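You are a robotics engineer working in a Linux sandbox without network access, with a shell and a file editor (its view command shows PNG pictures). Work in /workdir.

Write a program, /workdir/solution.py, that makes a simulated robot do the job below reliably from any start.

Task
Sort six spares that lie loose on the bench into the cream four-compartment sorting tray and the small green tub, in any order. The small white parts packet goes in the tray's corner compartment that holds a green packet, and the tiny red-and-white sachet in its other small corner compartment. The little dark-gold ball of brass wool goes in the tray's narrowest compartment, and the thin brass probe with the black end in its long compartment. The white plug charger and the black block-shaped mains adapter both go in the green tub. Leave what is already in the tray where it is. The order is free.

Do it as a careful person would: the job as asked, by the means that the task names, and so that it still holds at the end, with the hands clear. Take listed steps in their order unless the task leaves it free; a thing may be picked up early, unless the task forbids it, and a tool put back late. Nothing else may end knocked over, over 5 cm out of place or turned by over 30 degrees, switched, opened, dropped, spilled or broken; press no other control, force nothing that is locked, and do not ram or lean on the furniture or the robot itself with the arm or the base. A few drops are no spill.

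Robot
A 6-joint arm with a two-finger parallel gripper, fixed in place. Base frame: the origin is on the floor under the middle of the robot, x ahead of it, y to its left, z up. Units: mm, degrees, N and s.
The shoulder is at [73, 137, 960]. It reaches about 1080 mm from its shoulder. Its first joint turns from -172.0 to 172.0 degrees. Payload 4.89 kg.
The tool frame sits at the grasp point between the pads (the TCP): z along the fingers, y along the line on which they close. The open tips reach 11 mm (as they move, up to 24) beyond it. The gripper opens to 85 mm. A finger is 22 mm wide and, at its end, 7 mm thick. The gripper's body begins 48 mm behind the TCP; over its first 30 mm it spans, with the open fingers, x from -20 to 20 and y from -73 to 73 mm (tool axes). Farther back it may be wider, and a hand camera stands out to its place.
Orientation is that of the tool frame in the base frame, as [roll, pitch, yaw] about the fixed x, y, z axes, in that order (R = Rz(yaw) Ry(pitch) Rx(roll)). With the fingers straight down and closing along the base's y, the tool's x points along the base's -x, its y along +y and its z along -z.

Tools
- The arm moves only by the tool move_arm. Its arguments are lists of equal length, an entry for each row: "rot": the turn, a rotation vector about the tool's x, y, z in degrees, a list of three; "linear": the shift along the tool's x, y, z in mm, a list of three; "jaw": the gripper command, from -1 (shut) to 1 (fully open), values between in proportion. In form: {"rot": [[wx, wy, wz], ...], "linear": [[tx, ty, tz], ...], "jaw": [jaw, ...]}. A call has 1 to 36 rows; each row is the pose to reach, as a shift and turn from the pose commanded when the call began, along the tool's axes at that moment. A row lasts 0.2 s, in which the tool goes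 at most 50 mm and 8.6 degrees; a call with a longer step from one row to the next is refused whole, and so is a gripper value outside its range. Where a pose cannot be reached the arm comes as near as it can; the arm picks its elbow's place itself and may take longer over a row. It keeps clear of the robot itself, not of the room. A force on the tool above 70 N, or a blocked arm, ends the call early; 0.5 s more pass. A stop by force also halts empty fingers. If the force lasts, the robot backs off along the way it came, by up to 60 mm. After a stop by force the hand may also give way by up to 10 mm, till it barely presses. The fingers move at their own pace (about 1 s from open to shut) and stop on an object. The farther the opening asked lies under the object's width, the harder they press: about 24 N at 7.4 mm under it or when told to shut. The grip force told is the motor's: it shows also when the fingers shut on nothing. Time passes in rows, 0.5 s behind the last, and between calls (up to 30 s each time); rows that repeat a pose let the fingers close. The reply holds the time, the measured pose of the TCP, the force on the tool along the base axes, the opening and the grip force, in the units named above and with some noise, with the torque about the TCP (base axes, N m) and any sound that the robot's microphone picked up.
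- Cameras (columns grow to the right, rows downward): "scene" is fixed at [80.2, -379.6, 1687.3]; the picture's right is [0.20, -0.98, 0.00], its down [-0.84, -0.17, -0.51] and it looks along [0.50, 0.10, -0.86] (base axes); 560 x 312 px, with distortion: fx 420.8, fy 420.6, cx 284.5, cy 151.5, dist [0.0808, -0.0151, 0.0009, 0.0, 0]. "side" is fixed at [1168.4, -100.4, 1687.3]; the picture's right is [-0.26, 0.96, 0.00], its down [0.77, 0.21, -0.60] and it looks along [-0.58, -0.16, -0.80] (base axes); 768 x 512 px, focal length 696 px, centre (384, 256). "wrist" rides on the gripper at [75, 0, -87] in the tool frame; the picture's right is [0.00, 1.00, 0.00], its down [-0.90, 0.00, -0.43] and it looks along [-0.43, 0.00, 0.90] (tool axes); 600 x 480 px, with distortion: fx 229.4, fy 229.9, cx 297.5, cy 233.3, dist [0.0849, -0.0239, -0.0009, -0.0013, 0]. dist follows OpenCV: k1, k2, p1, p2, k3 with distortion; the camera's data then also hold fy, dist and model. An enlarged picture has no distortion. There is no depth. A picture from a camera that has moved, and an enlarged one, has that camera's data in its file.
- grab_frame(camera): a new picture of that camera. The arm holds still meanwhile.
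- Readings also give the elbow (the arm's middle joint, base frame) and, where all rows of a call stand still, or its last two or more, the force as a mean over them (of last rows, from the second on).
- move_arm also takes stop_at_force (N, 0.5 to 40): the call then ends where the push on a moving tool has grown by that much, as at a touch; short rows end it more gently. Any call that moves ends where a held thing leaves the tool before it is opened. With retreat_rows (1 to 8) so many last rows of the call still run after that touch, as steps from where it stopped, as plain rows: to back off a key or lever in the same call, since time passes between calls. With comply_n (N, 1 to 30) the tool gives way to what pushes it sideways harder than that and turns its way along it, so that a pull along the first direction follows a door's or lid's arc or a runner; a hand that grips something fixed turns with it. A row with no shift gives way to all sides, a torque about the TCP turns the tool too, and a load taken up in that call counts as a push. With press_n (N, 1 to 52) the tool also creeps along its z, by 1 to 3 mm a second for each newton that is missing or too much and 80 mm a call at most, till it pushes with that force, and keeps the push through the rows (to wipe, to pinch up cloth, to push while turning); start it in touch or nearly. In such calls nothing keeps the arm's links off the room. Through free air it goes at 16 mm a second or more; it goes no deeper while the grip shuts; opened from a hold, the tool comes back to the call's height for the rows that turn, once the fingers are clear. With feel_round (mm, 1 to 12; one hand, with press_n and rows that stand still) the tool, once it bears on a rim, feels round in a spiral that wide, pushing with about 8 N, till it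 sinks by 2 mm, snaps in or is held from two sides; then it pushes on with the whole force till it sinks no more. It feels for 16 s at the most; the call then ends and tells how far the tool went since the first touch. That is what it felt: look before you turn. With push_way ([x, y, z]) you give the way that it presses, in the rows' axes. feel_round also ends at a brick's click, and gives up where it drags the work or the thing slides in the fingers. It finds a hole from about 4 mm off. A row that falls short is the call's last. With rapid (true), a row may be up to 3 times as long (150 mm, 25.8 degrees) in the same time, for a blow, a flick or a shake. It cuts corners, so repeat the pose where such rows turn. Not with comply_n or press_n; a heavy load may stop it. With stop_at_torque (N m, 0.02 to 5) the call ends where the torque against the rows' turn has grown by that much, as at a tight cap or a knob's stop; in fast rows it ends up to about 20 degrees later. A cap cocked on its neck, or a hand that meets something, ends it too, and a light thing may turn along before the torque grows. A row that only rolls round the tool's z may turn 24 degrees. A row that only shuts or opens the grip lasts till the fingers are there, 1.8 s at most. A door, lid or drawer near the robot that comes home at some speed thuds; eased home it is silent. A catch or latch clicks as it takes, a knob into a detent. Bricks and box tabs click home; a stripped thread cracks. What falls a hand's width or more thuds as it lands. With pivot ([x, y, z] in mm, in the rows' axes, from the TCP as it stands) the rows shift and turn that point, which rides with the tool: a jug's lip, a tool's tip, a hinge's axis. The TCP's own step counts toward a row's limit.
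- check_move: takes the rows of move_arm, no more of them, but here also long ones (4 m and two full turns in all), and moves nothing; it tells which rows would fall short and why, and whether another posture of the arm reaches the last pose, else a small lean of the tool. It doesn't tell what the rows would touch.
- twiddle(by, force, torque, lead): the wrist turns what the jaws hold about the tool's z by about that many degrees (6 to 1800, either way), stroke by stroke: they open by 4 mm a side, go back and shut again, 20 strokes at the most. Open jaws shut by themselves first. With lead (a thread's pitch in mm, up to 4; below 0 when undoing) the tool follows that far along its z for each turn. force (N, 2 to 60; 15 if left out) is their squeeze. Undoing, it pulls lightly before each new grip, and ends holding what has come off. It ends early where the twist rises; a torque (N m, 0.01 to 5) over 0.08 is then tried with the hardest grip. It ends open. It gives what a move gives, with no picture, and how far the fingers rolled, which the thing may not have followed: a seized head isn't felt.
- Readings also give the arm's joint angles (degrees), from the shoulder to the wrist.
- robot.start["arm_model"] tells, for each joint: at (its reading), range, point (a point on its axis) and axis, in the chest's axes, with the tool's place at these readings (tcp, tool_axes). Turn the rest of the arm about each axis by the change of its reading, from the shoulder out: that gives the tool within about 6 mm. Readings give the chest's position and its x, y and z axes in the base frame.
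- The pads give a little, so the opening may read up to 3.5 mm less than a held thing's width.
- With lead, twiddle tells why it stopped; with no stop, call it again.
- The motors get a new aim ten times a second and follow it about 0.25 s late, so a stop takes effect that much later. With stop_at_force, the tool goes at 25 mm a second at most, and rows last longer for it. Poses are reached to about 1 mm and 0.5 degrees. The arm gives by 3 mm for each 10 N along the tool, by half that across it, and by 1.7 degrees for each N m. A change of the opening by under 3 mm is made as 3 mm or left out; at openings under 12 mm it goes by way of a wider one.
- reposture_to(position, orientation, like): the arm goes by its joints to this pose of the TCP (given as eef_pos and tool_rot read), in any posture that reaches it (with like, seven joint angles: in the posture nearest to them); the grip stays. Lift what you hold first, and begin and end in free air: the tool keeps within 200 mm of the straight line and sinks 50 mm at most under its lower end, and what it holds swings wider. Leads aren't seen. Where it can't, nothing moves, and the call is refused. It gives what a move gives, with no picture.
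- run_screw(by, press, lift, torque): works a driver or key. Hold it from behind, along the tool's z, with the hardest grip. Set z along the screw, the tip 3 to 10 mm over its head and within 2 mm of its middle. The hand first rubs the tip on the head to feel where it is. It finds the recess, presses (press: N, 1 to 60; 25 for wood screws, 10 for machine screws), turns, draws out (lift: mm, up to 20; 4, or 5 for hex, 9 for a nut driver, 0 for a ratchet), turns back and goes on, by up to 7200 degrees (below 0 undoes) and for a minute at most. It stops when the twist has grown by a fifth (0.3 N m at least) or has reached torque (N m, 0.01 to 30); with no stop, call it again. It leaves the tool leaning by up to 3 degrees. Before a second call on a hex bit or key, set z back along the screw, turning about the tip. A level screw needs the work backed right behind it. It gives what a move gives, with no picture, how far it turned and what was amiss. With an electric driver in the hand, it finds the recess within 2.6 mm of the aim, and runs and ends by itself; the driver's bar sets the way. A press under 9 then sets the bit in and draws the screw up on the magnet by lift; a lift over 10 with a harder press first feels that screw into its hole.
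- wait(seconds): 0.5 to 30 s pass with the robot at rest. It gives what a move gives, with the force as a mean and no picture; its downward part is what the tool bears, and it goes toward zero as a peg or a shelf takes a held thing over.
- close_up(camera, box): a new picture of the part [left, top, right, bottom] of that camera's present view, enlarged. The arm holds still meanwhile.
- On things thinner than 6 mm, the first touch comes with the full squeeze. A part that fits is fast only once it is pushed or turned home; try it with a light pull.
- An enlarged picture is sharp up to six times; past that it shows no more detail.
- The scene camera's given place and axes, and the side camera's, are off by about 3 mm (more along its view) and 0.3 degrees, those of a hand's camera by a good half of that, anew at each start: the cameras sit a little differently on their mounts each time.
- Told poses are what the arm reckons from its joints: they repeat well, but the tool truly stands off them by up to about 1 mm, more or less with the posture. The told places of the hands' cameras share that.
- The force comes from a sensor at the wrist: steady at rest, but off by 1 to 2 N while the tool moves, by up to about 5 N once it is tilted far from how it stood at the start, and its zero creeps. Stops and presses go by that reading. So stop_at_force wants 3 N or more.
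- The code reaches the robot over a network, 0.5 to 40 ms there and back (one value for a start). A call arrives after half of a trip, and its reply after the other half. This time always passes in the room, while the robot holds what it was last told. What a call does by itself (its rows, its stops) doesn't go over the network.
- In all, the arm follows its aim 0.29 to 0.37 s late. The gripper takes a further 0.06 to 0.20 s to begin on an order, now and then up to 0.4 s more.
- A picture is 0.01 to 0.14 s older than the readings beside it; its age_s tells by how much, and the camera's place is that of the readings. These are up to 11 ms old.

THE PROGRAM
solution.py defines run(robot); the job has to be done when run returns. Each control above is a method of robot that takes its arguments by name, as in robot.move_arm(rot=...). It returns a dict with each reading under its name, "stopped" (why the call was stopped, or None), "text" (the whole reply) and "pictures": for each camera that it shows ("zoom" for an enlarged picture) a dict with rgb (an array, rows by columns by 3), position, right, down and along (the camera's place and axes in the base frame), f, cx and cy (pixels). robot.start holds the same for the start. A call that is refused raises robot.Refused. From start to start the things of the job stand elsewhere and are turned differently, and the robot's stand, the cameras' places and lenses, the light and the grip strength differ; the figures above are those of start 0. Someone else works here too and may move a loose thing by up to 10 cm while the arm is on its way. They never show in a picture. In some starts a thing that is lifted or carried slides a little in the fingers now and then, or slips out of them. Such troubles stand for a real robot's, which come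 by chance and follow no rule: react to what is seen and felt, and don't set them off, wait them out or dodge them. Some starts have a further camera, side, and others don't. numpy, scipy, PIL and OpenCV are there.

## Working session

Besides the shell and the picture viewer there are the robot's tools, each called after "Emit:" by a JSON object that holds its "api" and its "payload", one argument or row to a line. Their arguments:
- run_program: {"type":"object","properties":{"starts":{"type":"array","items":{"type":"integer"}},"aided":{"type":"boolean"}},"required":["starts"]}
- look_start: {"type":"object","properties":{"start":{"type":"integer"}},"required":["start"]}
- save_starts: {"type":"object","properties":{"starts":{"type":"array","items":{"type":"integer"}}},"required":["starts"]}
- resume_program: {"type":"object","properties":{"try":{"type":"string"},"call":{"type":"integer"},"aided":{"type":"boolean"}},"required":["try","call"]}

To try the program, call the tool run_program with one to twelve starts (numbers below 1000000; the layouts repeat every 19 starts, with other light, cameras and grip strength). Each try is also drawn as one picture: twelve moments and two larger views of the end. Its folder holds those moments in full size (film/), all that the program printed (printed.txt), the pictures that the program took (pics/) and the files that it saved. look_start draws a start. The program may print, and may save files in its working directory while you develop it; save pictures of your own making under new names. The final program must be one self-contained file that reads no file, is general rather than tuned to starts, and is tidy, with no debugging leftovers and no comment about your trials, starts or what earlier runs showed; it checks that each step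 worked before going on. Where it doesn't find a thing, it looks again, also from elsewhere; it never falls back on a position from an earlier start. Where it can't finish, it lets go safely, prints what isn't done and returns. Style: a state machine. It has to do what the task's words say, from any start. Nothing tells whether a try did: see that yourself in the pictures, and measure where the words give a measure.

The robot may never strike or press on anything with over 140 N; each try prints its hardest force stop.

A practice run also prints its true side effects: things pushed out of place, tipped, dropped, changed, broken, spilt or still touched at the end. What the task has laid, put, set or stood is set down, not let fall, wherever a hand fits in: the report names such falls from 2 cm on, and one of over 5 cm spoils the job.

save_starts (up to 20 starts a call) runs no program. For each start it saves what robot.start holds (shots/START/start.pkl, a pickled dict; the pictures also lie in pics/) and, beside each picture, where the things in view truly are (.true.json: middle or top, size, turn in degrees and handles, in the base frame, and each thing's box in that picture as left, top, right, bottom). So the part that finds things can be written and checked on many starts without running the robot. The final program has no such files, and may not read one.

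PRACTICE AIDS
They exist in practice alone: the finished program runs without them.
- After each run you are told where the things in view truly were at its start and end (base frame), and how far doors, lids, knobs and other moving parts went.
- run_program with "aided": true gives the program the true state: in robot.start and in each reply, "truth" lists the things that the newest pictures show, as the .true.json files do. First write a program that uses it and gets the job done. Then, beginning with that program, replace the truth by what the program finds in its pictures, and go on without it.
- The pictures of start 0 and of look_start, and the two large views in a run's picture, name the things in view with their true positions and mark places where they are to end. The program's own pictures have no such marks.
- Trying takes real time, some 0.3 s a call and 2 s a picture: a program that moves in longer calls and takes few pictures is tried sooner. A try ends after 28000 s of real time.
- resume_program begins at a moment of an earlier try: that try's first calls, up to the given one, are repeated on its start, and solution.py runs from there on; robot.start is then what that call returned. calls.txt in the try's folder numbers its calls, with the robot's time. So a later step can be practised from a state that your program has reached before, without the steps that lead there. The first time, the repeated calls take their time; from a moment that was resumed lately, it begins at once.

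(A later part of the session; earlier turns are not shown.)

Emit:
{"api": "run_program", "payload": {
  "starts": [3],
  "aided": true
}}

```text
start 3: the program ran to its end; ended at 410 s after 222 calls; force stops 0; side effects: none; picture: runs/012_start3/film.png
truly, at the start (base frame, mm): plug charger middle [564.0, -242.0, 762.0], turned 70.0 degrees; green tub top [813.0, -35.0, 752.0], turned -135.0 degrees; mains adapter middle [728.0, 24.0, 763.0], turned -66.0 degrees; brass wool ball middle [644.0, -163.0, 760.0], turned 140.0 degrees; front middle compartment top [696.0, -429.0, 752.0], turned -144.0 degrees; brass probe middle [690.0, -138.0, 754.0], turned -135.0 degrees; long back compartment top [755.0, -507.0, 752.0], turned -144.0 degrees; paste sachet middle [525.0, -79.0, 752.0], turned -35.0 degrees; front left compartment top [753.0, -388.0, 752.0], turned -144.0 degrees; narrow parts packet middle [384.0, -248.0, 759.0], turned 161.0 degrees; front right compartment top [640.0, -470.0, 752.0], turned -144.0 degrees; good parts tub middle [813.0, -35.0, 770.0], turned -135.0 degrees
truly, at the end (base frame, mm): plug charger middle [564.0, -242.0, 762.0], turned 70.0 degrees; green tub top [813.0, -35.0, 752.0], turned -135.0 degrees; mains adapter middle [728.0, 24.0, 763.0], turned -66.0 degrees; brass wool ball middle [644.0, -163.0, 760.0], turned 140.0 degrees; front middle compartment top [696.0, -429.0, 752.0], turned -144.0 degrees; brass probe middle [690.0, -138.0, 754.0], turned -135.0 degrees; long back compartment top [755.0, -507.0, 752.0], turned -144.0 degrees; paste sachet middle [526.0, -78.0, 752.0], turned -17.0 degrees; front left compartment top [753.0, -388.0, 752.0], turned -144.0 degrees;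 narrow parts packet middle [384.0, -248.0, 759.0], turned 161.0 degrees; front right compartment top [640.0, -470.0, 752.0], turned -144.0 degrees; good parts tub middle [813.0, -35.0, 770.0], turned -135.0 degrees; charging board middle [812.0, -268.0, 755.0], turned -135.0 degrees; charging board middle [825.0, -252.0, 751.0], turned 65.0 degrees; charging board middle [812.0, -288.0, 751.0], turned 129.0 degrees; charging board middle [848.0, -231.0, 753.0], turned -102.0 degrees
```

```bash
cd /workdir/runs/; cat 011*/trace.txt; echo; cat 012*/trace.txt
```

```text
p0 c15.0: F1.2 | 14.8/0.4N z25.0 F1 h0 t180 | 14.8/0.1N z28.9 F0 h0 t180 | END 14.4/0.1N z39.0 F-0 h0 t180
p2 c15.0: F0.5 | 15.9/2.6N z24.7 F3 h0 t180 | 15.9/2.7N z28.8 F-0 h4 t180 | END 15.9/2.9N z39.2 F-0 h15 t180
p4 c15.0: F3.4 | 15.9/1.5N z24.5 F1 STOP h0 t180 | 15.9/1.4N z29.9 F0 h5 t180 | END 15.2/0.0N z39.7 F0 h0 t180
p2 c13: F3.4 | 15.9/15.0N z24.6 F3 h0 t180 | 15.9/16.2N z28.6 F-0 h4 t180 | END 15.9/15.7N z39.2 F0 h15 t180
p0 c15.0: F1.2 | 15.5/5.7N z25.7 F3 h1 t175 | 15.9/0.0N z29.1 F0 | END 15.9/0.1N z39.6 F0
p2 c15.0: F3.1 | 15.9/2.1N z24.6 F2 STOP h0 t179 | 15.9/2.3N z28.8 F-0 h5 t179 | END 15.9/1.4N z39.3 F0 h15 t179
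p4 c15.0: F5.9 | 15.9/2.4N z24.8 F0 STOP h0 t180 | 15.9/2.0N z29.7 F-0 h6 t180 | END 15.9/1.6N z39.6 F0 h15 t180
p2 c13: F0.3 | 15.9/17.3N z24.7 F3 h0 t180 | 15.9/17.6N z28.5 F-0 h4 t180 | LOST shake
p0 c15.0: F1.3 | 15.9/0.8N z24.9 F1 h0 t179 | 15.9/1.8N z29.1 F0 h4 t177 | END 15.2/0.0N z39.4 F0 h0 t180
p2 c15.0: F3.1 | 15.9/3.9N z24.8 F3 h1 t178 | 15.9/3.7N z28.6 F0 h4 t178 | END 15.9/3.2N z38.9 F0 h15 t177
p4 c15.0: F3.2 | 15.9/7.5N z25.0 F3 h0 t180 | 15.9/7.5N z28.7 F-0 h4 t180 | END 15.9/7.6N z38.4 F0 h14 t180
p2 c13: F3.1 | 15.9/16.9N z24.5 F3 h0 t180 | 15.9/17.0N z28.7 F-0 h4 t180 | END 15.9/16.7N z39.1 F0 h15 t179

p0 c15.0: F0.5 | 14.4/0.0N z24.4 F2 h0 t0 | 14.4/0.0N z28.7 F-1 h0 t0 | END 14.4/0.0N z38.7 F-0 h0 t0
p2 c15.0: F2.6 | 15.9/3.0N z24.2 F3 h1 t0 | 15.9/3.2N z28.2 F-1 h5 t0 | END 15.9/3.1N z38.6 F-1 h15 t0
p4 c15.0: F3.0 | 15.6/2.7N z24.3 F3 h0 t0 | 15.6/2.5N z28.3 F-1 h4 t0 | END 15.6/2.6N z37.9 F-1 h14 t0
p2 c13: F-0.1 | 15.3/17.3N z24.1 F3 h0 t0 | 15.3/17.1N z28.7 F-1 h5 t0 | LOST shake
p0 c15.0: F0.6 | 15.9/3.2N z24.4 F0 h1 t2 | 15.9/2.6N z28.5 F-0 h5 t2 | END 15.9/2.5N z38.7 F-1 h15 t1
p2 c15.0: F2.6 | 15.6/2.6N z24.2 F2 h1 t1 | 15.6/2.9N z28.2 F-1 h5 t1 | END 15.6/2.4N z38.6 F-0 h15 t2
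p4 c15.0: F2.5 | 15.6/12.9N z24.2 F6 h1 t2 | 15.6/13.2N z27.1 F-0 h3 t2 | END 14.4/0.1N z37.3 F-0 h6 t69
p2 c13: F2.3 | 15.3/18.2N z24.3 F2 h0 t0 | 15.3/17.7N z28.5 F-1 h5 t0 | END 15.3/17.2N z38.7 F-0 h15 t0
p0 c15.0: F0.2 | 15.6/10.7N z24.4 F-0 h0 t0 | 15.3/11.5N z28.2 F-1 h5 t0 | END 15.3/10.2N z39.2 F-1 h15 t1
p2 c15.0: F2.5 | 15.6/13.2N z24.4 F3 h1 t1 | 15.6/12.8N z27.7 F-1 h4 t1 | END 15.6/12.7N z38.3 F-0 h15 t2
p4 c15.0: F2.9 | 15.6/0.8N z24.2 F6 h0 t0 | 15.9/1.2N z27.5 F-1 h4 t0 | END 15.9/0.9N z37.7 F-1 h14 t3
p2 c13: F2.7 | 15.9/20.3N z24.4 F-0 h1 t2 | 15.9/19.8N z28.6 F-0 h5 t2 | END 15.9/19.9N z39.1 F-0 h16 t2
```

```bash
cd /workdir; ls dev; wc -l dev/p*.py; cat dev/build.sh; cat dev/p1_head.py
```

```text
arm.py
build.sh
calib.py
data.py
dbg.py
ev.py
ev1.py
exp1.py
lib0.py
mont.py
p1_head.py
p2_see.py
p3_plan.py
p4_arm.py
p5_job.py
p6_debug.py
sh.py
sm.py
t_see.py
t_tray.py
t_tray2.py
tp.py
vis0.py
   66 dev/p1_head.py
  345 dev/p2_see.py
  171 dev/p3_plan.py
  153 dev/p4_arm.py
  551 dev/p5_job.py
   52 dev/p6_debug.py
 1338 total
#!/bin/bash
cd /workdir/dev; cat p1_head.py p2_see.py p3_plan.py p4_arm.py p5_job.py > ../solution.py
[ "$1" = debug ] && cat p6_debug.py >> ../solution.py
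python3 -m py_compile ../solution.py && rm -rf ../__pycache__
"""Sorts six loose spares into the four-compartment tray and the green tub.

Everything is found with the hand camera, by fitting the known outline of each
thing to a colour cue. A state machine (class Job) takes the spares one by one:
look, grasp, carry, set down, check. Units: mm, degrees, N; base frame.
"""
from dataclasses import dataclass, replace
from enum import Enum, auto
from itertools import islice, product

import cv2
import numpy as np
from scipy.spatial.transform import Rotation

BENCH = 750.0           # height of the bench top
FLOOR = BENCH + 2.0     # height of the floors of the tray and the tub


# ---------------------------------------------------------------- geometry

def unit(angle):
    """The level unit vector at this angle from the x axis."""
    return np.stack([np.cos(np.radians(angle)), np.sin(np.radians(angle))], -1)


def axes(angle):
    """Rows: the x and y axes of a level frame that is turned by this angle."""
    return np.array([unit(angle), unit(angle + 90)])


def bearing(vector):
    return float(np.degrees(np.arctan2(vector[1], vector[0])))


def wrap(angle, period=360.0):
    return (angle + period / 2) % period - period / 2


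def at_height(xy, z):
    xy = np.asarray(xy, float)
    return np.concatenate([xy, np.broadcast_to(z, xy.shape[:-1])[..., None]], -1)


def grid(xs, ys):
    return np.stack(np.meshgrid(xs, ys), -1).astype(float)


def box_distance(points, half, radius=0.0):
    """Signed distance from a centred, rounded rectangle; negative inside."""
    over = np.abs(points) - half + radius
    return np.linalg.norm(np.maximum(over, 0), axis=-1) + np.minimum(over.max(-1), 0) - radius


def rounded_outline(length, width, radius, count=12):
    """Points on a rounded rectangle and their normals, each as [side, point, xy]."""
    points, normals = [], []
    for side in range(4):
        out, along = (length / 2, width / 2) if side % 2 == 0 else (width / 2, length / 2)
        arc = unit(np.r_[-33.0, -15.0, np.zeros(count), 15.0, 33.0])
        spread = np.r_[-1, -1, np.linspace(-0.9, 0.9, count), 1, 1] * (along - radius)
        core = np.c_[np.full(count + 4, out - radius), spread]
        points.append((core + radius * arc) @ axes(90 * side))
        normals.append(arc @ axes(90 * side))
    return np.array(points), np.array(normals)
```

```bash
cd /workdir; cat dev/p2_see.py
```

```text
# ---------------------------------------------------------------- things

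def hues(rgb):
    """How much redder than green, and greener than blue, as log ratios."""
    logs = np.log(rgb + 4.0)
    return logs[..., 0] - logs[..., 1], logs[..., 1] - logs[..., 2]


def whiteness(rgb):
    return np.clip(np.log(rgb[..., 2] + 4.0) - 2.5 * np.abs(hues(rgb)[0] + 0.02), 3.0, None)


def cool_whiteness(rgb):
    """Like whiteness, but low on cream too."""
    return np.clip(np.log(rgb[..., 2] + 4.0), 3.8, None) - 8 * np.clip(np.abs(hues(rgb)[0] + 0.025) - 0.025, 0, 0.1)


def blackness(rgb):
    return np.clip(-0.5 * np.log(rgb[..., 1] + 4.0) - 2 * np.abs(hues(rgb)[0]), -3.0, -1.9)


def redness(rgb):
    red, green, blue = np.moveaxis(rgb, -1, 0)
    return np.clip((red - green - 2 * np.maximum(green - blue, 0)) / 100, 0.2, None)


def goldness(rgb):
    warm, yellow = hues(rgb)
    return np.clip(yellow - 0.7 * np.abs(warm - 0.25), -0.05, 0.8)


def oliveness(rgb):
    return np.minimum(goldness(rgb), 0.3)


def greenness(rgb):
    return np.clip(-hues(rgb)[0], -0.3, 0.6)


@dataclass(frozen=True)
class Kind:
    """What a thing looks like."""
    sizes: tuple        # length, width and height for each way it can lie
    corner: float       # radius of the outline's corners
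    bevel: float        # its widest part lies this far inside its top and bottom
    cue: object         # colour measure that is high on the thing
    contrast: float     # step in the cue that counts as a clear edge
    colour: object      # tells from the two hues and the green level whether a spot has its colour
    share: float        # least share of its top that has this colour
    taper: float = 0.0  # how much its foot is set in from its rim
    fuzz: float = 0.0   # how ragged its outline is


KINDS = {
    "tray": Kind(((246.5, 210.5, 25),), 35, 0, whiteness, 0.3,
                 lambda a, b, g: (abs(a - 0.05) < 0.11) & (abs(b - 0.06) < 0.12) & (g > 95), 0.5, taper=12),
    "tub": Kind(((107, 77, 40),), 12, 0, greenness, 0.25,
                lambda a, b, g: a < -0.15, 0.1, taper=6),
    "adapter": Kind(((50, 35, 26), (50, 26, 35), (35, 26, 50)), 8, 7, blackness, 0.2,
                    lambda a, b, g: (abs(a + 0.02) < 0.12) & (abs(b) < 0.12) & (g < 125), 0.75),
    "charger": Kind(((43, 36, 24), (43, 24, 36)), 6, 5, whiteness, 0.25,
                    lambda a, b, g: (abs(a) < 0.08) & (abs(b) < 0.08) & (b - a < 0.07) & (g > 120), 0.85),
    "packet": Kind(((60, 36, 17),), 1, 8.5, cool_whiteness, 0.17,
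                   lambda a, b, g: (abs(a + 0.04) < 0.08) & (abs(b - 0.06) < 0.12) & (g > 110), 0.75),
    # The sachet is found by its red half, and the probe by its brass barrel.
    "sachet": Kind(((40, 8, 5),), 0.5, 2.5, redness, 0.2,
                   lambda a, b, g: (a > 0.35) & (b < 0.15), 0.5),
    "probe": Kind(((62, 8, 8),), 0.5, 4, goldness, 0.15,
                  lambda a, b, g: (abs(a - 0.3) < 0.22) & (b > a + 0.05) & (b > 0.25), 0.45),
    "ball": Kind(((24, 24, 21),), 12, 10.5, oliveness, 0.08,
                 lambda a, b, g: (a > 0) & (b > a - 0.1) & (b > 0.06) & (g < 160), 0.85, fuzz=2.0),
}
SPARES = ("adapter", "charger", "packet", "sachet", "probe", "ball")
LOOKALIKES = {"charger": "packet", "packet": "charger"}
PRONG_LENGTH, PRONG_OFFSET = 19.0, 9.5
PROBE_ENDS = 18.0       # how far the probe's tip and end may stand out of its barrel


@dataclass(frozen=True)
class Thing:
    """Where a thing lies. The charger's yaw points along its prongs."""
    name: str
    xy: np.ndarray
    yaw: float
    size: tuple
    base: float = BENCH
    score: float = 0.0

    def to_base(self, points):
        return np.asarray(points, float) @ axes(self.yaw) + self.xy

    def to_own(self, points):
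        return (np.asarray(points, float) - self.xy) @ axes(self.yaw).T


# ---------------------------------------------------------------- seeing

class View:
    """A white-balanced picture of the hand camera that knows where the hand hides it."""

    def __init__(self, picture, white, shift, holding):
        self.camera = picture
        self.position = np.asarray(picture["position"], float) + shift
        self.axes = np.array([picture["right"], picture["down"], picture["along"]], float)
        self.rgb = np.minimum(picture["rgb"] / white, 255 / white.max()).astype(np.float32)
        self.holding = holding
        self.cues = {}

    def grain(self, xy):
        """Millimetres per pixel on the bench at this place."""
        return np.linalg.norm(at_height(xy, BENCH) - self.position) / self.camera["f"]

    def cue(self, kind):
        if (kind.cue, kind.fuzz) not in self.cues:
            blur = max(0.7, kind.fuzz / self.grain(self.position[:2]))
            self.cues[kind.cue, kind.fuzz] = kind.cue(cv2.GaussianBlur(self.rgb, (0, 0), blur))
        return self.cues[kind.cue, kind.fuzz]

    def sample(self, image, points):
        """The image's values at these points of the room, and which of them are in sight."""
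        camera = self.camera
        x, y, depth = np.moveaxis((points - self.position) @ self.axes.T, -1, 0)
        x, y = x / np.maximum(depth, 1), y / np.maximum(depth, 1)
        seen = y < 0.075 + 0.5 * np.maximum(np.abs(x) - 0.55, 0)
        if self.holding:
            seen &= (np.abs(x) > 0.25) | (y < -0.25)
        if camera.get("dist") is not None:
            k1, k2, p1, p2, k3 = camera["dist"]
            r2 = np.minimum(x * x + y * y, 3.0)
            gain = 1 + r2 * (k1 + r2 * (k2 + r2 * k3))
            x, y = (x * gain + 2 * p1 * x * y + p2 * (r2 + 2 * x * x),
                    y * gain + 2 * p2 * x * y + p1 * (r2 + 2 * y * y))
        column = camera["f"] * x + camera["cx"] - 0.5
        row = camera.get("fy", camera["f"]) * y + camera["cy"] - 0.5
        seen &= (column > 0) & (row > 0) & (column < image.shape[1] - 1) & (row < image.shape[0] - 1)
        maps = [m.reshape(-1, m.shape[-1]).astype(np.float32) for m in (column, row)]
        values = cv2.remap(image, *maps, cv2.INTER_LINEAR, borderMode=cv2.BORDER_REPLICATE)
        return values.reshape(seen.shape + image.shape[2:]), seen

    def colours(self, thing, points, height):
        """The colours at these points of a thing's own frame."""
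        return self.sample(self.rgb, at_height(thing.to_base(points), thing.base + height))[0]


def silhouette(view, thing):
    """A thing's outline as this view has it: own xy, normals and heights."""
    kind = KINDS[thing.name]
    length, width, height = thing.size
    top, normals = rounded_outline(length, width, min(kind.corner, width / 2))
    foot = top - kind.taper * normals
    levels = thing.base + height - kind.bevel, thing.base + kind.bevel
    eye = thing.to_own(view.position[:2])
    slants = [np.arctan(((ring - eye) * normals).sum(-1) / (view.position[2] - level))
              for ring, level in zip((top, foot), levels)]
    upper, slant = slants[0] >= slants[1], np.maximum(*slants)
    points = np.where(upper[..., None], top, foot) - kind.bevel * (1 - np.cos(slant))[..., None] * normals
    return points, normals, np.where(upper, *levels) + kind.bevel * np.sin(slant)


def edge_steps(view, kind, outline, poses, span):
    """The cue's fall across an outline, in clear edges, for each pose (x, y, yaw, growth)."""
    points, normals, heights = outline
    x, y, yaw, growth = poses.T[..., None, None]
    spots = np.stack([points @ [1, 1j] + (growth + offset) * (normals @ [1, 1j])
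                      for offset in (-min(span, kind.sizes[0][1] / 2), span)])
    spots = spots * np.exp(1j * np.radians(yaw)) + x + 1j * y
    values, seen = view.sample(view.cue(kind), at_height(np.stack([spots.real, spots.imag], -1), heights))
    seen = seen.all(0)
    return (values[0] - values[1]) / kind.contrast * seen, seen


def fit(view, thing, whole=True):
    """Moves a thing's outline on to its edges in the view and scores how well it lies on them.

    With whole, every side has to show; else only the part that is in sight counts.
    """
    kind, length, grain = KINDS[thing.name], thing.size[0], view.grain(thing.xy)
    outline = silhouette(view, thing)
    finest = max(0.8, 1.2 * grain, 1.5 * kind.fuzz)
    slack = 0.6 + 0.6 * grain + 0.008 * length + kind.fuzz / 2
    trials = np.stack(np.meshgrid(*[[0.0, -1.0, 1.0]] * 4), -1).reshape(-1, 4)
    pose = np.array([*thing.xy, thing.yaw, 0.0])
    for step in (6, 3, 3, 1.5, 1.5, 0.8, 0.4, 0.2)[thing.size[1] < 30:]:
        poses = pose + trials * [step, step, np.degrees(2 * step / length), step / 2]
        poses[:, 3] = np.clip(poses[:, 3], -slack, slack)
        steps, seen = edge_steps(view, kind, outline, poses, max(finest, 1.3 * step))
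        pose = poses[np.argmax(np.arcsinh(steps).sum((1, 2)) / (seen.sum((1, 2)) + 4))]
    (near,), (seen,) = edge_steps(view, kind, outline, pose[None], finest + 0.8)
    (far,), _ = edge_steps(view, kind, outline, pose[None], 2.2 * (finest + 0.8))
    sharpness = np.clip(near / np.maximum(0.7 * far, 0.1), 0, 1)
    sides = (np.tanh(np.maximum(near, 0)) * sharpness ** 2).sum(1)
    if whole:
        score = (sides.mean() + sides.min()) / 2 / seen.shape[1]
    else:
        score = sides.sum() / max(seen.sum(), 0.25 * seen.size)
    return replace(thing, xy=pose[:2], yaw=float(pose[2]), score=float(score))


def likely_places(view, name, centre, radius, base):
    """Yields the places within a radius where the cue stands out in the thing's shape, best first."""
    kind = KINDS[name]
    length, width, height = kind.sizes[0]
    cell = float(np.clip(width / 10, 1.3, 4.0))
    border = max(4.0, width / 8)
    ticks = np.arange(-radius - length, radius + length, cell)
    offsets = grid(ticks, ticks)
    plan, seen = view.sample(view.cue(kind), at_height(centre + offsets, base + 0.7 * height))
    wanted = seen & (np.linalg.norm(offsets, axis=-1) < radius)
    if not wanted.any():
        return
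    plan[~seen] = np.percentile(plan[seen], 20)
    half = int((np.hypot(length, width) / 2 + border) / cell) + 1
    rows, columns = np.nonzero(wanted)
    crop = np.s_[max(rows.min() - half, 0):rows.max() + half, max(columns.min() - half, 0):columns.max() + half]
    plan, wanted, offsets = plan[crop], wanted[crop], offsets[crop]
    stencil = grid(*[np.arange(-half, half + 1) * cell] * 2)
    yaws = np.arange(0, 180, 7.5 if max(length / width, length / 40) > 4 else 15 if length > width else 180)
    answers = []
    for yaw in yaws:
        distance = box_distance(stencil @ axes(yaw).T, np.array([length, width]) / 2, kind.corner)
        inside, around = (distance < 0) & (distance > -2 * border - 12), (distance >= 0) & (distance < border)
        answers.append(cv2.filter2D(plan, -1, inside / inside.sum() - around / around.sum()))
    answer = np.where(wanted, np.max(answers, 0), -np.inf)
    for _ in range(40):
        peak = np.unravel_index(np.argmax(answer), answer.shape)
        if answer[peak] < 0.2 * kind.contrast:
            return
        yaw = float(yaws[np.argmax([each[peak] for each in answers])])
        yield Thing(name, centre + offsets[peak], yaw, kind.sizes[0], base)
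        answer[np.linalg.norm(offsets - offsets[peak], axis=-1) < 0.4 * length] = -np.inf


def colour_share(view, thing):
    """The share of a thing's top that has its colour, over the share that it needs."""
    kind = KINDS[thing.name]
    length, width, height = thing.size
    patch = grid(np.linspace(-0.38, 0.38, 15) * length, np.linspace(-0.32, 0.32, 9) * width)
    rgb = view.colours(thing, patch, height - kind.bevel / 2)
    return kind.colour(*hues(rgb), rgb[..., 1]).mean() / kind.share


def bench_share(view, points):
    """For each row of points, the share that shows the bare, dark red bench top."""
    rgb, seen = view.sample(view.rgb, at_height(points, BENCH))
    warm, yellow = hues(rgb)
    return (seen & (warm > 0.1) & (warm < 1.0) & (yellow < 0.5 * warm + 0.02)).mean(-1)


def line_strength(view, thing, patch, height):
    """How much a thin line that runs along the rows of this patch stands out."""
    profile = np.median(np.log(view.colours(thing, patch, height) + 4), 1)
    return np.abs(profile - np.linspace(profile[0], profile[-1], len(profile))).mean()


def with_white_half(view, stripe):
    """The whole sachet, if a white stripe lies beside this red one."""
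    for side in (-1, 1):
        rgb = view.colours(stripe, grid(np.linspace(-16, 16, 9), side * np.linspace(6.5, 9.5, 3)), 3)
        beyond = view.colours(stripe, grid(np.linspace(-16, 16, 9), -side * np.linspace(6.5, 9.5, 3)), 3)
        white = np.median(whiteness(rgb))
        if white > 4.6 and white > np.median(whiteness(beyond)):
            return replace(stripe, xy=stripe.to_base([0, 4 * side]), size=(40, 16, 5))
    return None


def facing_prongs(view, body):
    """The charger with its yaw along the prongs: at their end two thin lines stand out."""
    _, width, height = body.size
    prongs = [(s * PRONG_OFFSET, height / 2) if width > height else (0, height / 2 + s * PRONG_OFFSET)
              for s in (-1, 1)]
    stretch, across = body.size[0] / 2 + np.linspace(6, 15, 8), np.linspace(-5, 5, 21)
    ahead, behind = (min(line_strength(view, body, grid(end * stretch, offset + across), level)
                         for offset, level in prongs) for end in (1, -1))
    return body if ahead >= behind else replace(body, yaw=body.yaw + 180)


def best_fit(view, guess):
    """The best fit near a guess, which may be off along a slim thing, or a squat thing's wrong way round."""
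    length, width, _ = guess.size
    if length > 2 * width:
        starts = [replace(guess, xy=guess.to_base([shift * length, 0])) for shift in (-0.18, 0.18)]
    else:
        starts = [replace(guess, yaw=guess.yaw + turn) for turn in (90, 45, -45) if length > width]
    best = fit(view, guess)
    for start in starts:
        if 0.1 < best.score < 0.85:
            best = max(best, fit(view, start), key=lambda each: each.score)
    if 0.2 < best.score < 0.85:
        others = [fit(view, replace(best, size=size, yaw=best.yaw + turn))
                  for size in KINDS[guess.name].sizes[1:] for turn in (0, 90)]
        best = max([best] + others, key=lambda each: each.score + 0.15 * (each is best))
    return best


def is_lookalike(view, thing):
    """Whether the other white thing fits this place better."""
    if thing.name not in LOOKALIKES or thing.score > 0.93:
        return False
    places = likely_places(view, LOOKALIKES[thing.name], thing.xy, 18, thing.base)
    rivals = [best_fit(view, place) for place in islice(places, 1)]
    return any(rival.score > thing.score and colour_share(view, rival) >= 1 for rival in rivals)


def on_bench(view, thing):
    """Whether a good part of what lies round the thing is bare bench."""
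    ring = thing.xy + (np.hypot(*thing.size[:2]) / 2 + 10) * unit(np.arange(0, 360, 10.0))
    return bench_share(view, ring[None])[0] > 0.3


def find(view, name, centre, radius, base=BENCH, least=0.6, possible=lambda view, thing: True):
    """Every sighting of a thing at a possible place within a radius, the best first."""
    places = likely_places(view, name, np.asarray(centre, float), radius, base)
    sightings = []
    for guess in islice((place for place in places if colour_share(view, place) > 0.6 and possible(view, place)), 6):
        if any(np.linalg.norm(guess.xy - seen.xy) < 0.6 * seen.size[0] and seen.score > 0.85 for seen in sightings):
            continue
        thing = best_fit(view, guess)
        if thing.score < least or colour_share(view, thing) < 1:
            continue
        if not possible(view, thing) or is_lookalike(view, thing):
            continue
        if name == "sachet":
            thing = with_white_half(view, thing)
        elif name == "charger":
            thing = facing_prongs(view, thing)
        if thing is not None:
            sightings.append(thing)
    return distinct(sightings)


def distinct(sightings):
    """The sightings, best first, without the repeats of one place."""
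    ranked = sorted(sightings, key=lambda each: -each.score)
    return [thing for k, thing in enumerate(ranked)
            if all(np.linalg.norm(thing.xy - better.xy) > 0.6 * thing.size[0] for better in ranked[:k])]


def white_balance(picture):
    """The camera's colour cast, from the gripper's nearly neutral body at the picture's foot."""
    rows, columns = picture["rgb"].shape[:2]
    body = picture["rgb"][int(0.88 * rows):int(0.98 * rows), int(0.4 * columns):int(0.6 * columns)]
    tint = body.reshape(-1, 3).mean(0) / [1.045, 1.0, 0.97]
    return tint / tint[1]
```

```bash
cd /workdir; cat dev/p3_plan.py dev/p4_arm.py
```

```text
# ---------------------------------------------------------------- the tray and the tub

# The tray's own x runs along its length, and its y toward the three small compartments.
TRAY_INSIDE, TRAY_INSIDE_CORNER = np.array([112.0, 96.0]), 25.0
DIVIDER_HEIGHT = 21.0
DIVIDERS = (((-112, -16.5), (112, -16.5)), ((-29.5, -16.5), (-29.5, 96)), ((26, -16.5), (26, 96)))
COMPARTMENTS = {                                # least x, least y, greatest x, greatest y
    "first corner": (-120, -14, -32, 104),
    "narrow": (-27, -14, 23.5, 104),
    "second corner": (28.5, -14, 120, 104),
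    "long": (-120, -104, 120, -19),
}
CELL = 1.5
TRAY_PLAN = grid(np.arange(-123, 123.1, CELL), np.arange(-105, 105.1, CELL))
TUB_INSIDE = np.array([46.5, 33.5])             # half sizes, a little above its floor
CHARGER_TILT = 24.0


def room_in(compartment, points):
    """How far these points of the tray's frame lie inside a compartment's walls."""
    low, high = np.reshape(COMPARTMENTS[compartment], (2, 2))
    return -np.maximum(box_distance(points - (low + high) / 2, (high - low) / 2),
                       box_distance(points, TRAY_INSIDE, TRAY_INSIDE_CORNER))


def facing_dividers(view, tray):
    """The tray, turned the way round in which its dividers lie where the view shows them."""
    def evidence(turned):
        total = 0.0
        for start, end in np.array(DIVIDERS, float):
            across = np.linspace(-7, 7, 29)[:, None, None] * unit(bearing(end - start) + 90)
            total += line_strength(view, turned, np.linspace(start, end, 40)[4:-4] + across, DIVIDER_HEIGHT)
        return total
    return max(tray, replace(tray, yaw=tray.yaw + 180), key=evidence)


def tray_contents(view, tray):
    """Which cells of the tray's plan are taken, and the compartment for each of its spares."""
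    rgb = view.colours(tray, TRAY_PLAN, 4)
    warm, yellow = hues(cv2.GaussianBlur(rgb, (0, 0), 0.8))
    floor = np.max([room_in(name, TRAY_PLAN) for name in COMPARTMENTS], 0) > 2
    warmer, yellower = warm - np.median(warm[floor]), yellow - np.median(yellow[floor])
    taken = (warmer + yellower < -0.035) | (np.abs(warmer) + np.abs(yellower) > 0.11)
    taken |= rgb[..., 1] < 0.55 * np.median(rgb[floor][:, 1])
    taken = cv2.morphologyEx((taken & floor).astype(np.uint8), cv2.MORPH_CLOSE, np.ones((7, 7), np.uint8))
    taken = cv2.medianBlur(taken, 3) > 0
    green = {name: np.sum((warm < -0.3) & (room_in(name, TRAY_PLAN) > 0)) * CELL ** 2
             for name in ("first corner", "second corner")}
    without_green, with_green = sorted(green, key=green.get)
    if green[with_green] < 300:
        return taken, None
    return taken, {"packet": with_green, "sachet": without_green, "ball": "narrow", "probe": "long"}


def footprint(thing):
    """Half the length and width that a thing covers, with its thin ends."""
    ends = {"probe": PROBE_ENDS, "charger": PRONG_LENGTH}.get(thing.name, 0.0)
    return np.array([thing.size[0] / 2 + ends, thing.size[1] / 2])


def free_spot(compartment, taken, thing, grasp):
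    """Where in the tray's frame (xy, yaw) the thing and the fingers have the most room."""
    room = room_in(compartment, TRAY_PLAN).astype(np.float32)
    clear = cv2.distanceTransform((~taken | (room < 0)).astype(np.uint8), cv2.DIST_L2, 5) * CELL
    crowding = np.exp(-clear / 3).astype(np.float32)
    stencil = grid(*[np.arange(-36, 37) * CELL] * 2)
    hand_half = np.array([FINGER_WIDTH / 2, (grasp.width + RELEASE_PLAY) / 2 + FINGER_BACK])
    best = np.inf, None, None
    for yaw in np.arange(0, 180, 7.5):
        own = stencil @ axes(yaw).T
        body = box_distance(own, footprint(thing), KINDS[thing.name].corner) < 0
        hand = box_distance(own, hand_half + [abs(grasp.along), 0]) < 0
        walls = cv2.erode(room, (body | hand).astype(np.uint8), borderValue=-10)
        cost = (np.maximum(2 - walls, 0) + 0.6 * np.exp(-np.maximum(walls, 0) / 4)
                + 2.0 * cv2.filter2D(crowding, -1, body / body.sum())
                + 0.8 * cv2.dilate(crowding, hand.astype(np.uint8))
                + 2.0 * cv2.filter2D(crowding, -1, hand / hand.sum()))
        cell = np.unravel_index(np.argmin(cost), cost.shape)
        if cost[cell] < best[0]:
            best = cost[cell], TRAY_PLAN[cell], float(yaw)
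    return best[1:]


# ---------------------------------------------------------------- grasps

FINGER_WIDTH, FINGER_BACK = 22.0, 13.0
RELEASE_PLAY = 4.0      # how much wider than a thing the fingers open to let it go
GRIP_HEIGHT = {"adapter": 8.0, "charger": 8.0, "packet": 3.0, "ball": 2.5, "probe": 0.8, "sachet": 0.6}


def tip_reach(opening):
    """How far the finger tips stand beyond the TCP."""
    return float(np.interp(opening, (0, 12, 25, 40, 55, 70, 85), (23.7, 23.9, 23.6, 22.3, 19.8, 16.0, 10.7)))


@dataclass(frozen=True)
class Grasp:
    heading: float      # the fingers close across this direction
    along: float        # how far from the thing's middle, along the heading
    width: float
    opening: float
    crosswise: bool     # it spans the thing's length, and so serves only to move it aside
    cost: float


def raised_edges(thing):
    """Points (x, y, z) along the edges of a thing that a finger could strike."""
    length, width, height = thing.size
    kind = KINDS[thing.name]
    rings = [(0.0, height)]
    if kind.taper:
        rings += [(4.5, height), (4.5 + kind.taper / 3, height / 2), (3 + kind.taper, 5)]
    elif thing.name == "probe":
        length += 2 * PROBE_ENDS
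    points = [at_height(thing.to_base(rounded_outline(length - 2 * inset, width - 2 * inset,
                                                      max(kind.corner - inset, 0.5), int(length / 3))[0]),
                        thing.base + level).reshape(-1, 3) for inset, level in rings]
    lines = []
    if thing.name == "tray":
        lines = [(start, end, DIVIDER_HEIGHT) for start, end in DIVIDERS]
    elif thing.name == "charger":
        lines = [((length / 2, y), (length / 2 + PRONG_LENGTH, y), height / 2 + 2)
                 for y in (-PRONG_OFFSET - 2, 0, PRONG_OFFSET + 2)]
    points += [at_height(thing.to_base(np.linspace(start, end, 80)), thing.base + level)
               for start, end, level in lines]
    return np.vstack(points)


def hand_clearance(xy, heading, opening, tips, obstacles):
    """The least level distance from the obstacles to the hand, with its tips at this height."""
    above = obstacles[obstacles[:, 2] > tips]
    rise = above[:, 2] - tips
    half = np.c_[np.interp(rise, (36, 42), (FINGER_WIDTH / 2, 20)),
                 opening / 2 + np.interp(rise, (4, 6, 37, 45, 90), (7.5, FINGER_BACK, FINGER_BACK, 25, 45))]
    return box_distance((above[:, :2] - xy) @ axes(heading).T, half).min(initial=50.0)


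def plan_grasp(thing, obstacles):
    """The grasp across the thing that keeps the fingers clear of what stands about it."""
    length, width, _ = thing.size
    if thing.name == "ball":
        ways = [(heading, 21.0, 0.0) for heading in np.arange(0, 180, 15.0)]
    else:
        ways = [(thing.yaw, width, length / 2 - 12)]
        if thing.name not in ("probe", "sachet"):
            ways.append((thing.yaw + 90, length, 0.0))
    tips = thing.base + GRIP_HEIGHT[thing.name]
    near = obstacles[np.linalg.norm(obstacles[:, :2] - thing.xy, axis=1) < 130]
    grasps = []
    for (heading, span, spare), share, play in product(ways, (0, -0.5, 0.5, -1, 1), (8, 5, 3)):
        crosswise = span > width
        along = share * spare
        clear = hand_clearance(thing.xy + along * unit(heading), heading, span + 2 * play, tips, near)
        turn = abs(wrap(heading - bearing(thing.xy), 180))
        cost = (2 * max(3 - clear, 0) + 0.05 * max(10 - clear, 0) + 1.5 * abs(share)
                + 0.4 * (8 - play) + 5 * crosswise + 0.001 * turn)
        grasps.append(Grasp(heading, along, span, span + 2 * play, crosswise, cost))
    return min(grasps, key=lambda grasp: grasp.cost)


def open_ground(views, near, obstacles):
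    """The nearest place on the bench with room all round it, or None."""
    places = near + grid(*[np.arange(-200, 201, 10)] * 2).reshape(-1, 2)
    disc = np.vstack([radius * unit(np.arange(0, 360, 20.0)) for radius in (15, 35, 55)])
    bare = np.max([bench_share(view, places[:, None] + disc) for view in views], 0) > 0.93
    for place in sorted(places[bare], key=lambda place: np.linalg.norm(place - near)):
        if np.linalg.norm(obstacles[:, :2] - place, axis=1).min(initial=np.inf) > 55:
            return place
    return None


# ---------------------------------------------------------------- the arm

UPRIGHT = np.zeros(2)
TOUCH = 4.0             # the force at which a guarded move ends
GIVE = 0.3              # how far the arm gives along the tool for each newton


class Slipped(Exception):
    """The held thing has left the fingers."""


class Blocked(Exception):
    """A move that should have been free was stopped."""


def attitude(heading, lean=UPRIGHT):
    """The tool's axes. It points down, tipped toward lean, with its camera behind the heading."""
    turn = (Rotation.from_rotvec([lean[1], -lean[0], 0], degrees=True)
            * Rotation.from_euler("z", heading, degrees=True))
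    return turn.as_matrix() @ np.diag([-1.0, 1.0, -1.0])


def wrist_heading(heading, xy, period=360.0):
    """Of the headings that do the same, the one that turns the wrist least at this place."""
    neutral = bearing(xy) - 12
    return neutral + wrap(heading - neutral, period)


class Arm:
    def __init__(self, robot):
        self.robot = robot
        self.reading = robot.start
        self.opening = 85.0
        self.held_width = None

    @property
    def position(self):
        return np.array(self.reading["eef_pos"], float)

    @property
    def axes(self):
        return Rotation.from_euler("xyz", self.reading["tool_rot"], degrees=True).as_matrix()

    @property
    def gap(self):
        return self.reading["finger_gap"]

    @property
    def squeeze(self):
        return self.reading["finger_force"]

    @property
    def upward_force(self):
        return self.reading["ft_force"][2]

    def posture(self):
        """The tool's heading, counted on through the wrist's range, and its lean."""
        along = self.axes[:, 2]
        lean = np.degrees(np.arctan2(np.hypot(*along[:2]), -along[2])) * unit(bearing(along))
        heading = -bearing((attitude(0, lean).T @ self.axes)[:, 0] * [1, 1, 0])
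        joints = self.reading["joint angles"]
        rough = joints[0] - joints[-1]
        return rough + wrap(heading - rough), lean

    def rows(self, poses):
        """The rows of a call that lead through these poses (position, axes)."""
        here, now = self.position, self.axes
        return {"rot": [Rotation.from_matrix(now.T @ turn).as_rotvec(degrees=True).tolist() for _, turn in poses],
                "linear": [(now.T @ (position - here)).tolist() for position, _ in poses],
                "jaw": [self.opening / 42.5 - 1] * len(poses)}

    def reaches(self, position, lean=UPRIGHT):
        """Whether the arm gets there without being fully stretched."""
        beyond = position + 10 * np.append(unit(bearing(position)), 0)
        reply = self.robot.check_move(**self.rows([(beyond, attitude(bearing(position), lean))]))
        return "would fall short" not in reply["text"]

    def move(self, position, heading=None, lean=None, opening=None, step=40.0, guarded=False):
        """Moves in a straight line. Tells whether a guarded move ended at a touch."""
        start, (first_heading, first_lean) = self.position, self.posture()
        shift = np.asarray(position, float) - start
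        turn = 0.0 if heading is None else heading - first_heading
        tip = UPRIGHT if lean is None else lean - first_lean
        if opening is not None:
            self.opening = float(np.clip(opening, 0, 85))
        count = int(np.ceil(max(np.linalg.norm(shift) / step, (abs(turn) + np.linalg.norm(tip)) / 7, 0.5)))
        for shares in np.array_split(np.arange(1, count + 1) / count, 1 + max(count // 35, int(abs(turn) // 140))):
            poses = [(start + share * shift, attitude(first_heading + share * turn, first_lean + share * tip))
                     for share in np.append(shares, shares[-1])]
            guard = {"stop_at_force": TOUCH} if guarded else {}
            self.reading = self.robot.move_arm(**self.rows(poses), **guard)
            stopped = self.reading["stopped"]
            if self.held_width is not None and (self.gap < 0.4 * self.held_width or "left" in str(stopped)):
                raise Slipped
            if stopped and guarded:
                return True
            if stopped:
                raise Blocked(stopped)
        return False

    def to_height(self, z, **how):
        return self.move(np.append(self.position[:2], z), **how)

    def travel(self, position, heading, lean=UPRIGHT, opening=None):
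        """Goes to a pose in free air, and first straight up if it stands among the things."""
        clear = min(position[2], BENCH + 90)
        if self.position[2] < clear - 2:
            self.to_height(clear)
        self.move(position, heading, lean, opening)

    def settle(self, position, heading, lean=UPRIGHT):
        """Takes out what is left of the error after a long move."""
        if np.linalg.norm(self.position - position) > 1.0:
            self.move(position, heading, lean)

    def lower(self, position, heading, lean, step):
        """Goes down till something is touched. A touch counts when it is felt again in the same place."""
        last_touch = np.inf
        while self.move(position, heading, lean, step=step, guarded=True):
            height = self.position[2]
            if height < position[2] + 6 or last_touch - height < 1.0:
                return True
            last_touch, step = height, min(step, 1.2)
        return False

    def grip(self, opening):
        """Sets the fingers and waits till they stand."""
        self.held_width = None
        self.opening = float(np.clip(opening, 0, 85))
        for _ in range(3):
            before = self.gap
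            self.reading = self.robot.move_arm(**self.rows([(self.position, self.axes)] * 3))
            if abs(self.gap - self.opening) < 1.5 or abs(self.gap - before) < 0.5 or self.squeeze > 15:
                break

    def pinch(self, width, free_force):
        """Takes a flat thing off the bench with a few newtons, as a full squeeze would pop it out."""
        bite = 1.1
        for _ in range(8):
            self.grip(width + 4)
            bearing_down = self.upward_force - free_force
            if bearing_down > 1.2:
                self.to_height(self.position[2] + GIVE * bearing_down)
            self.grip(width - bite)
            squeezes = [self.squeeze]
            self.grip(width - bite)
            squeezes.append(self.squeeze)
            if 1.5 < np.mean(squeezes) and max(squeezes) < 9:
                return True
            bite += -0.2 if max(squeezes) >= 9 else 0.25
        return False
```

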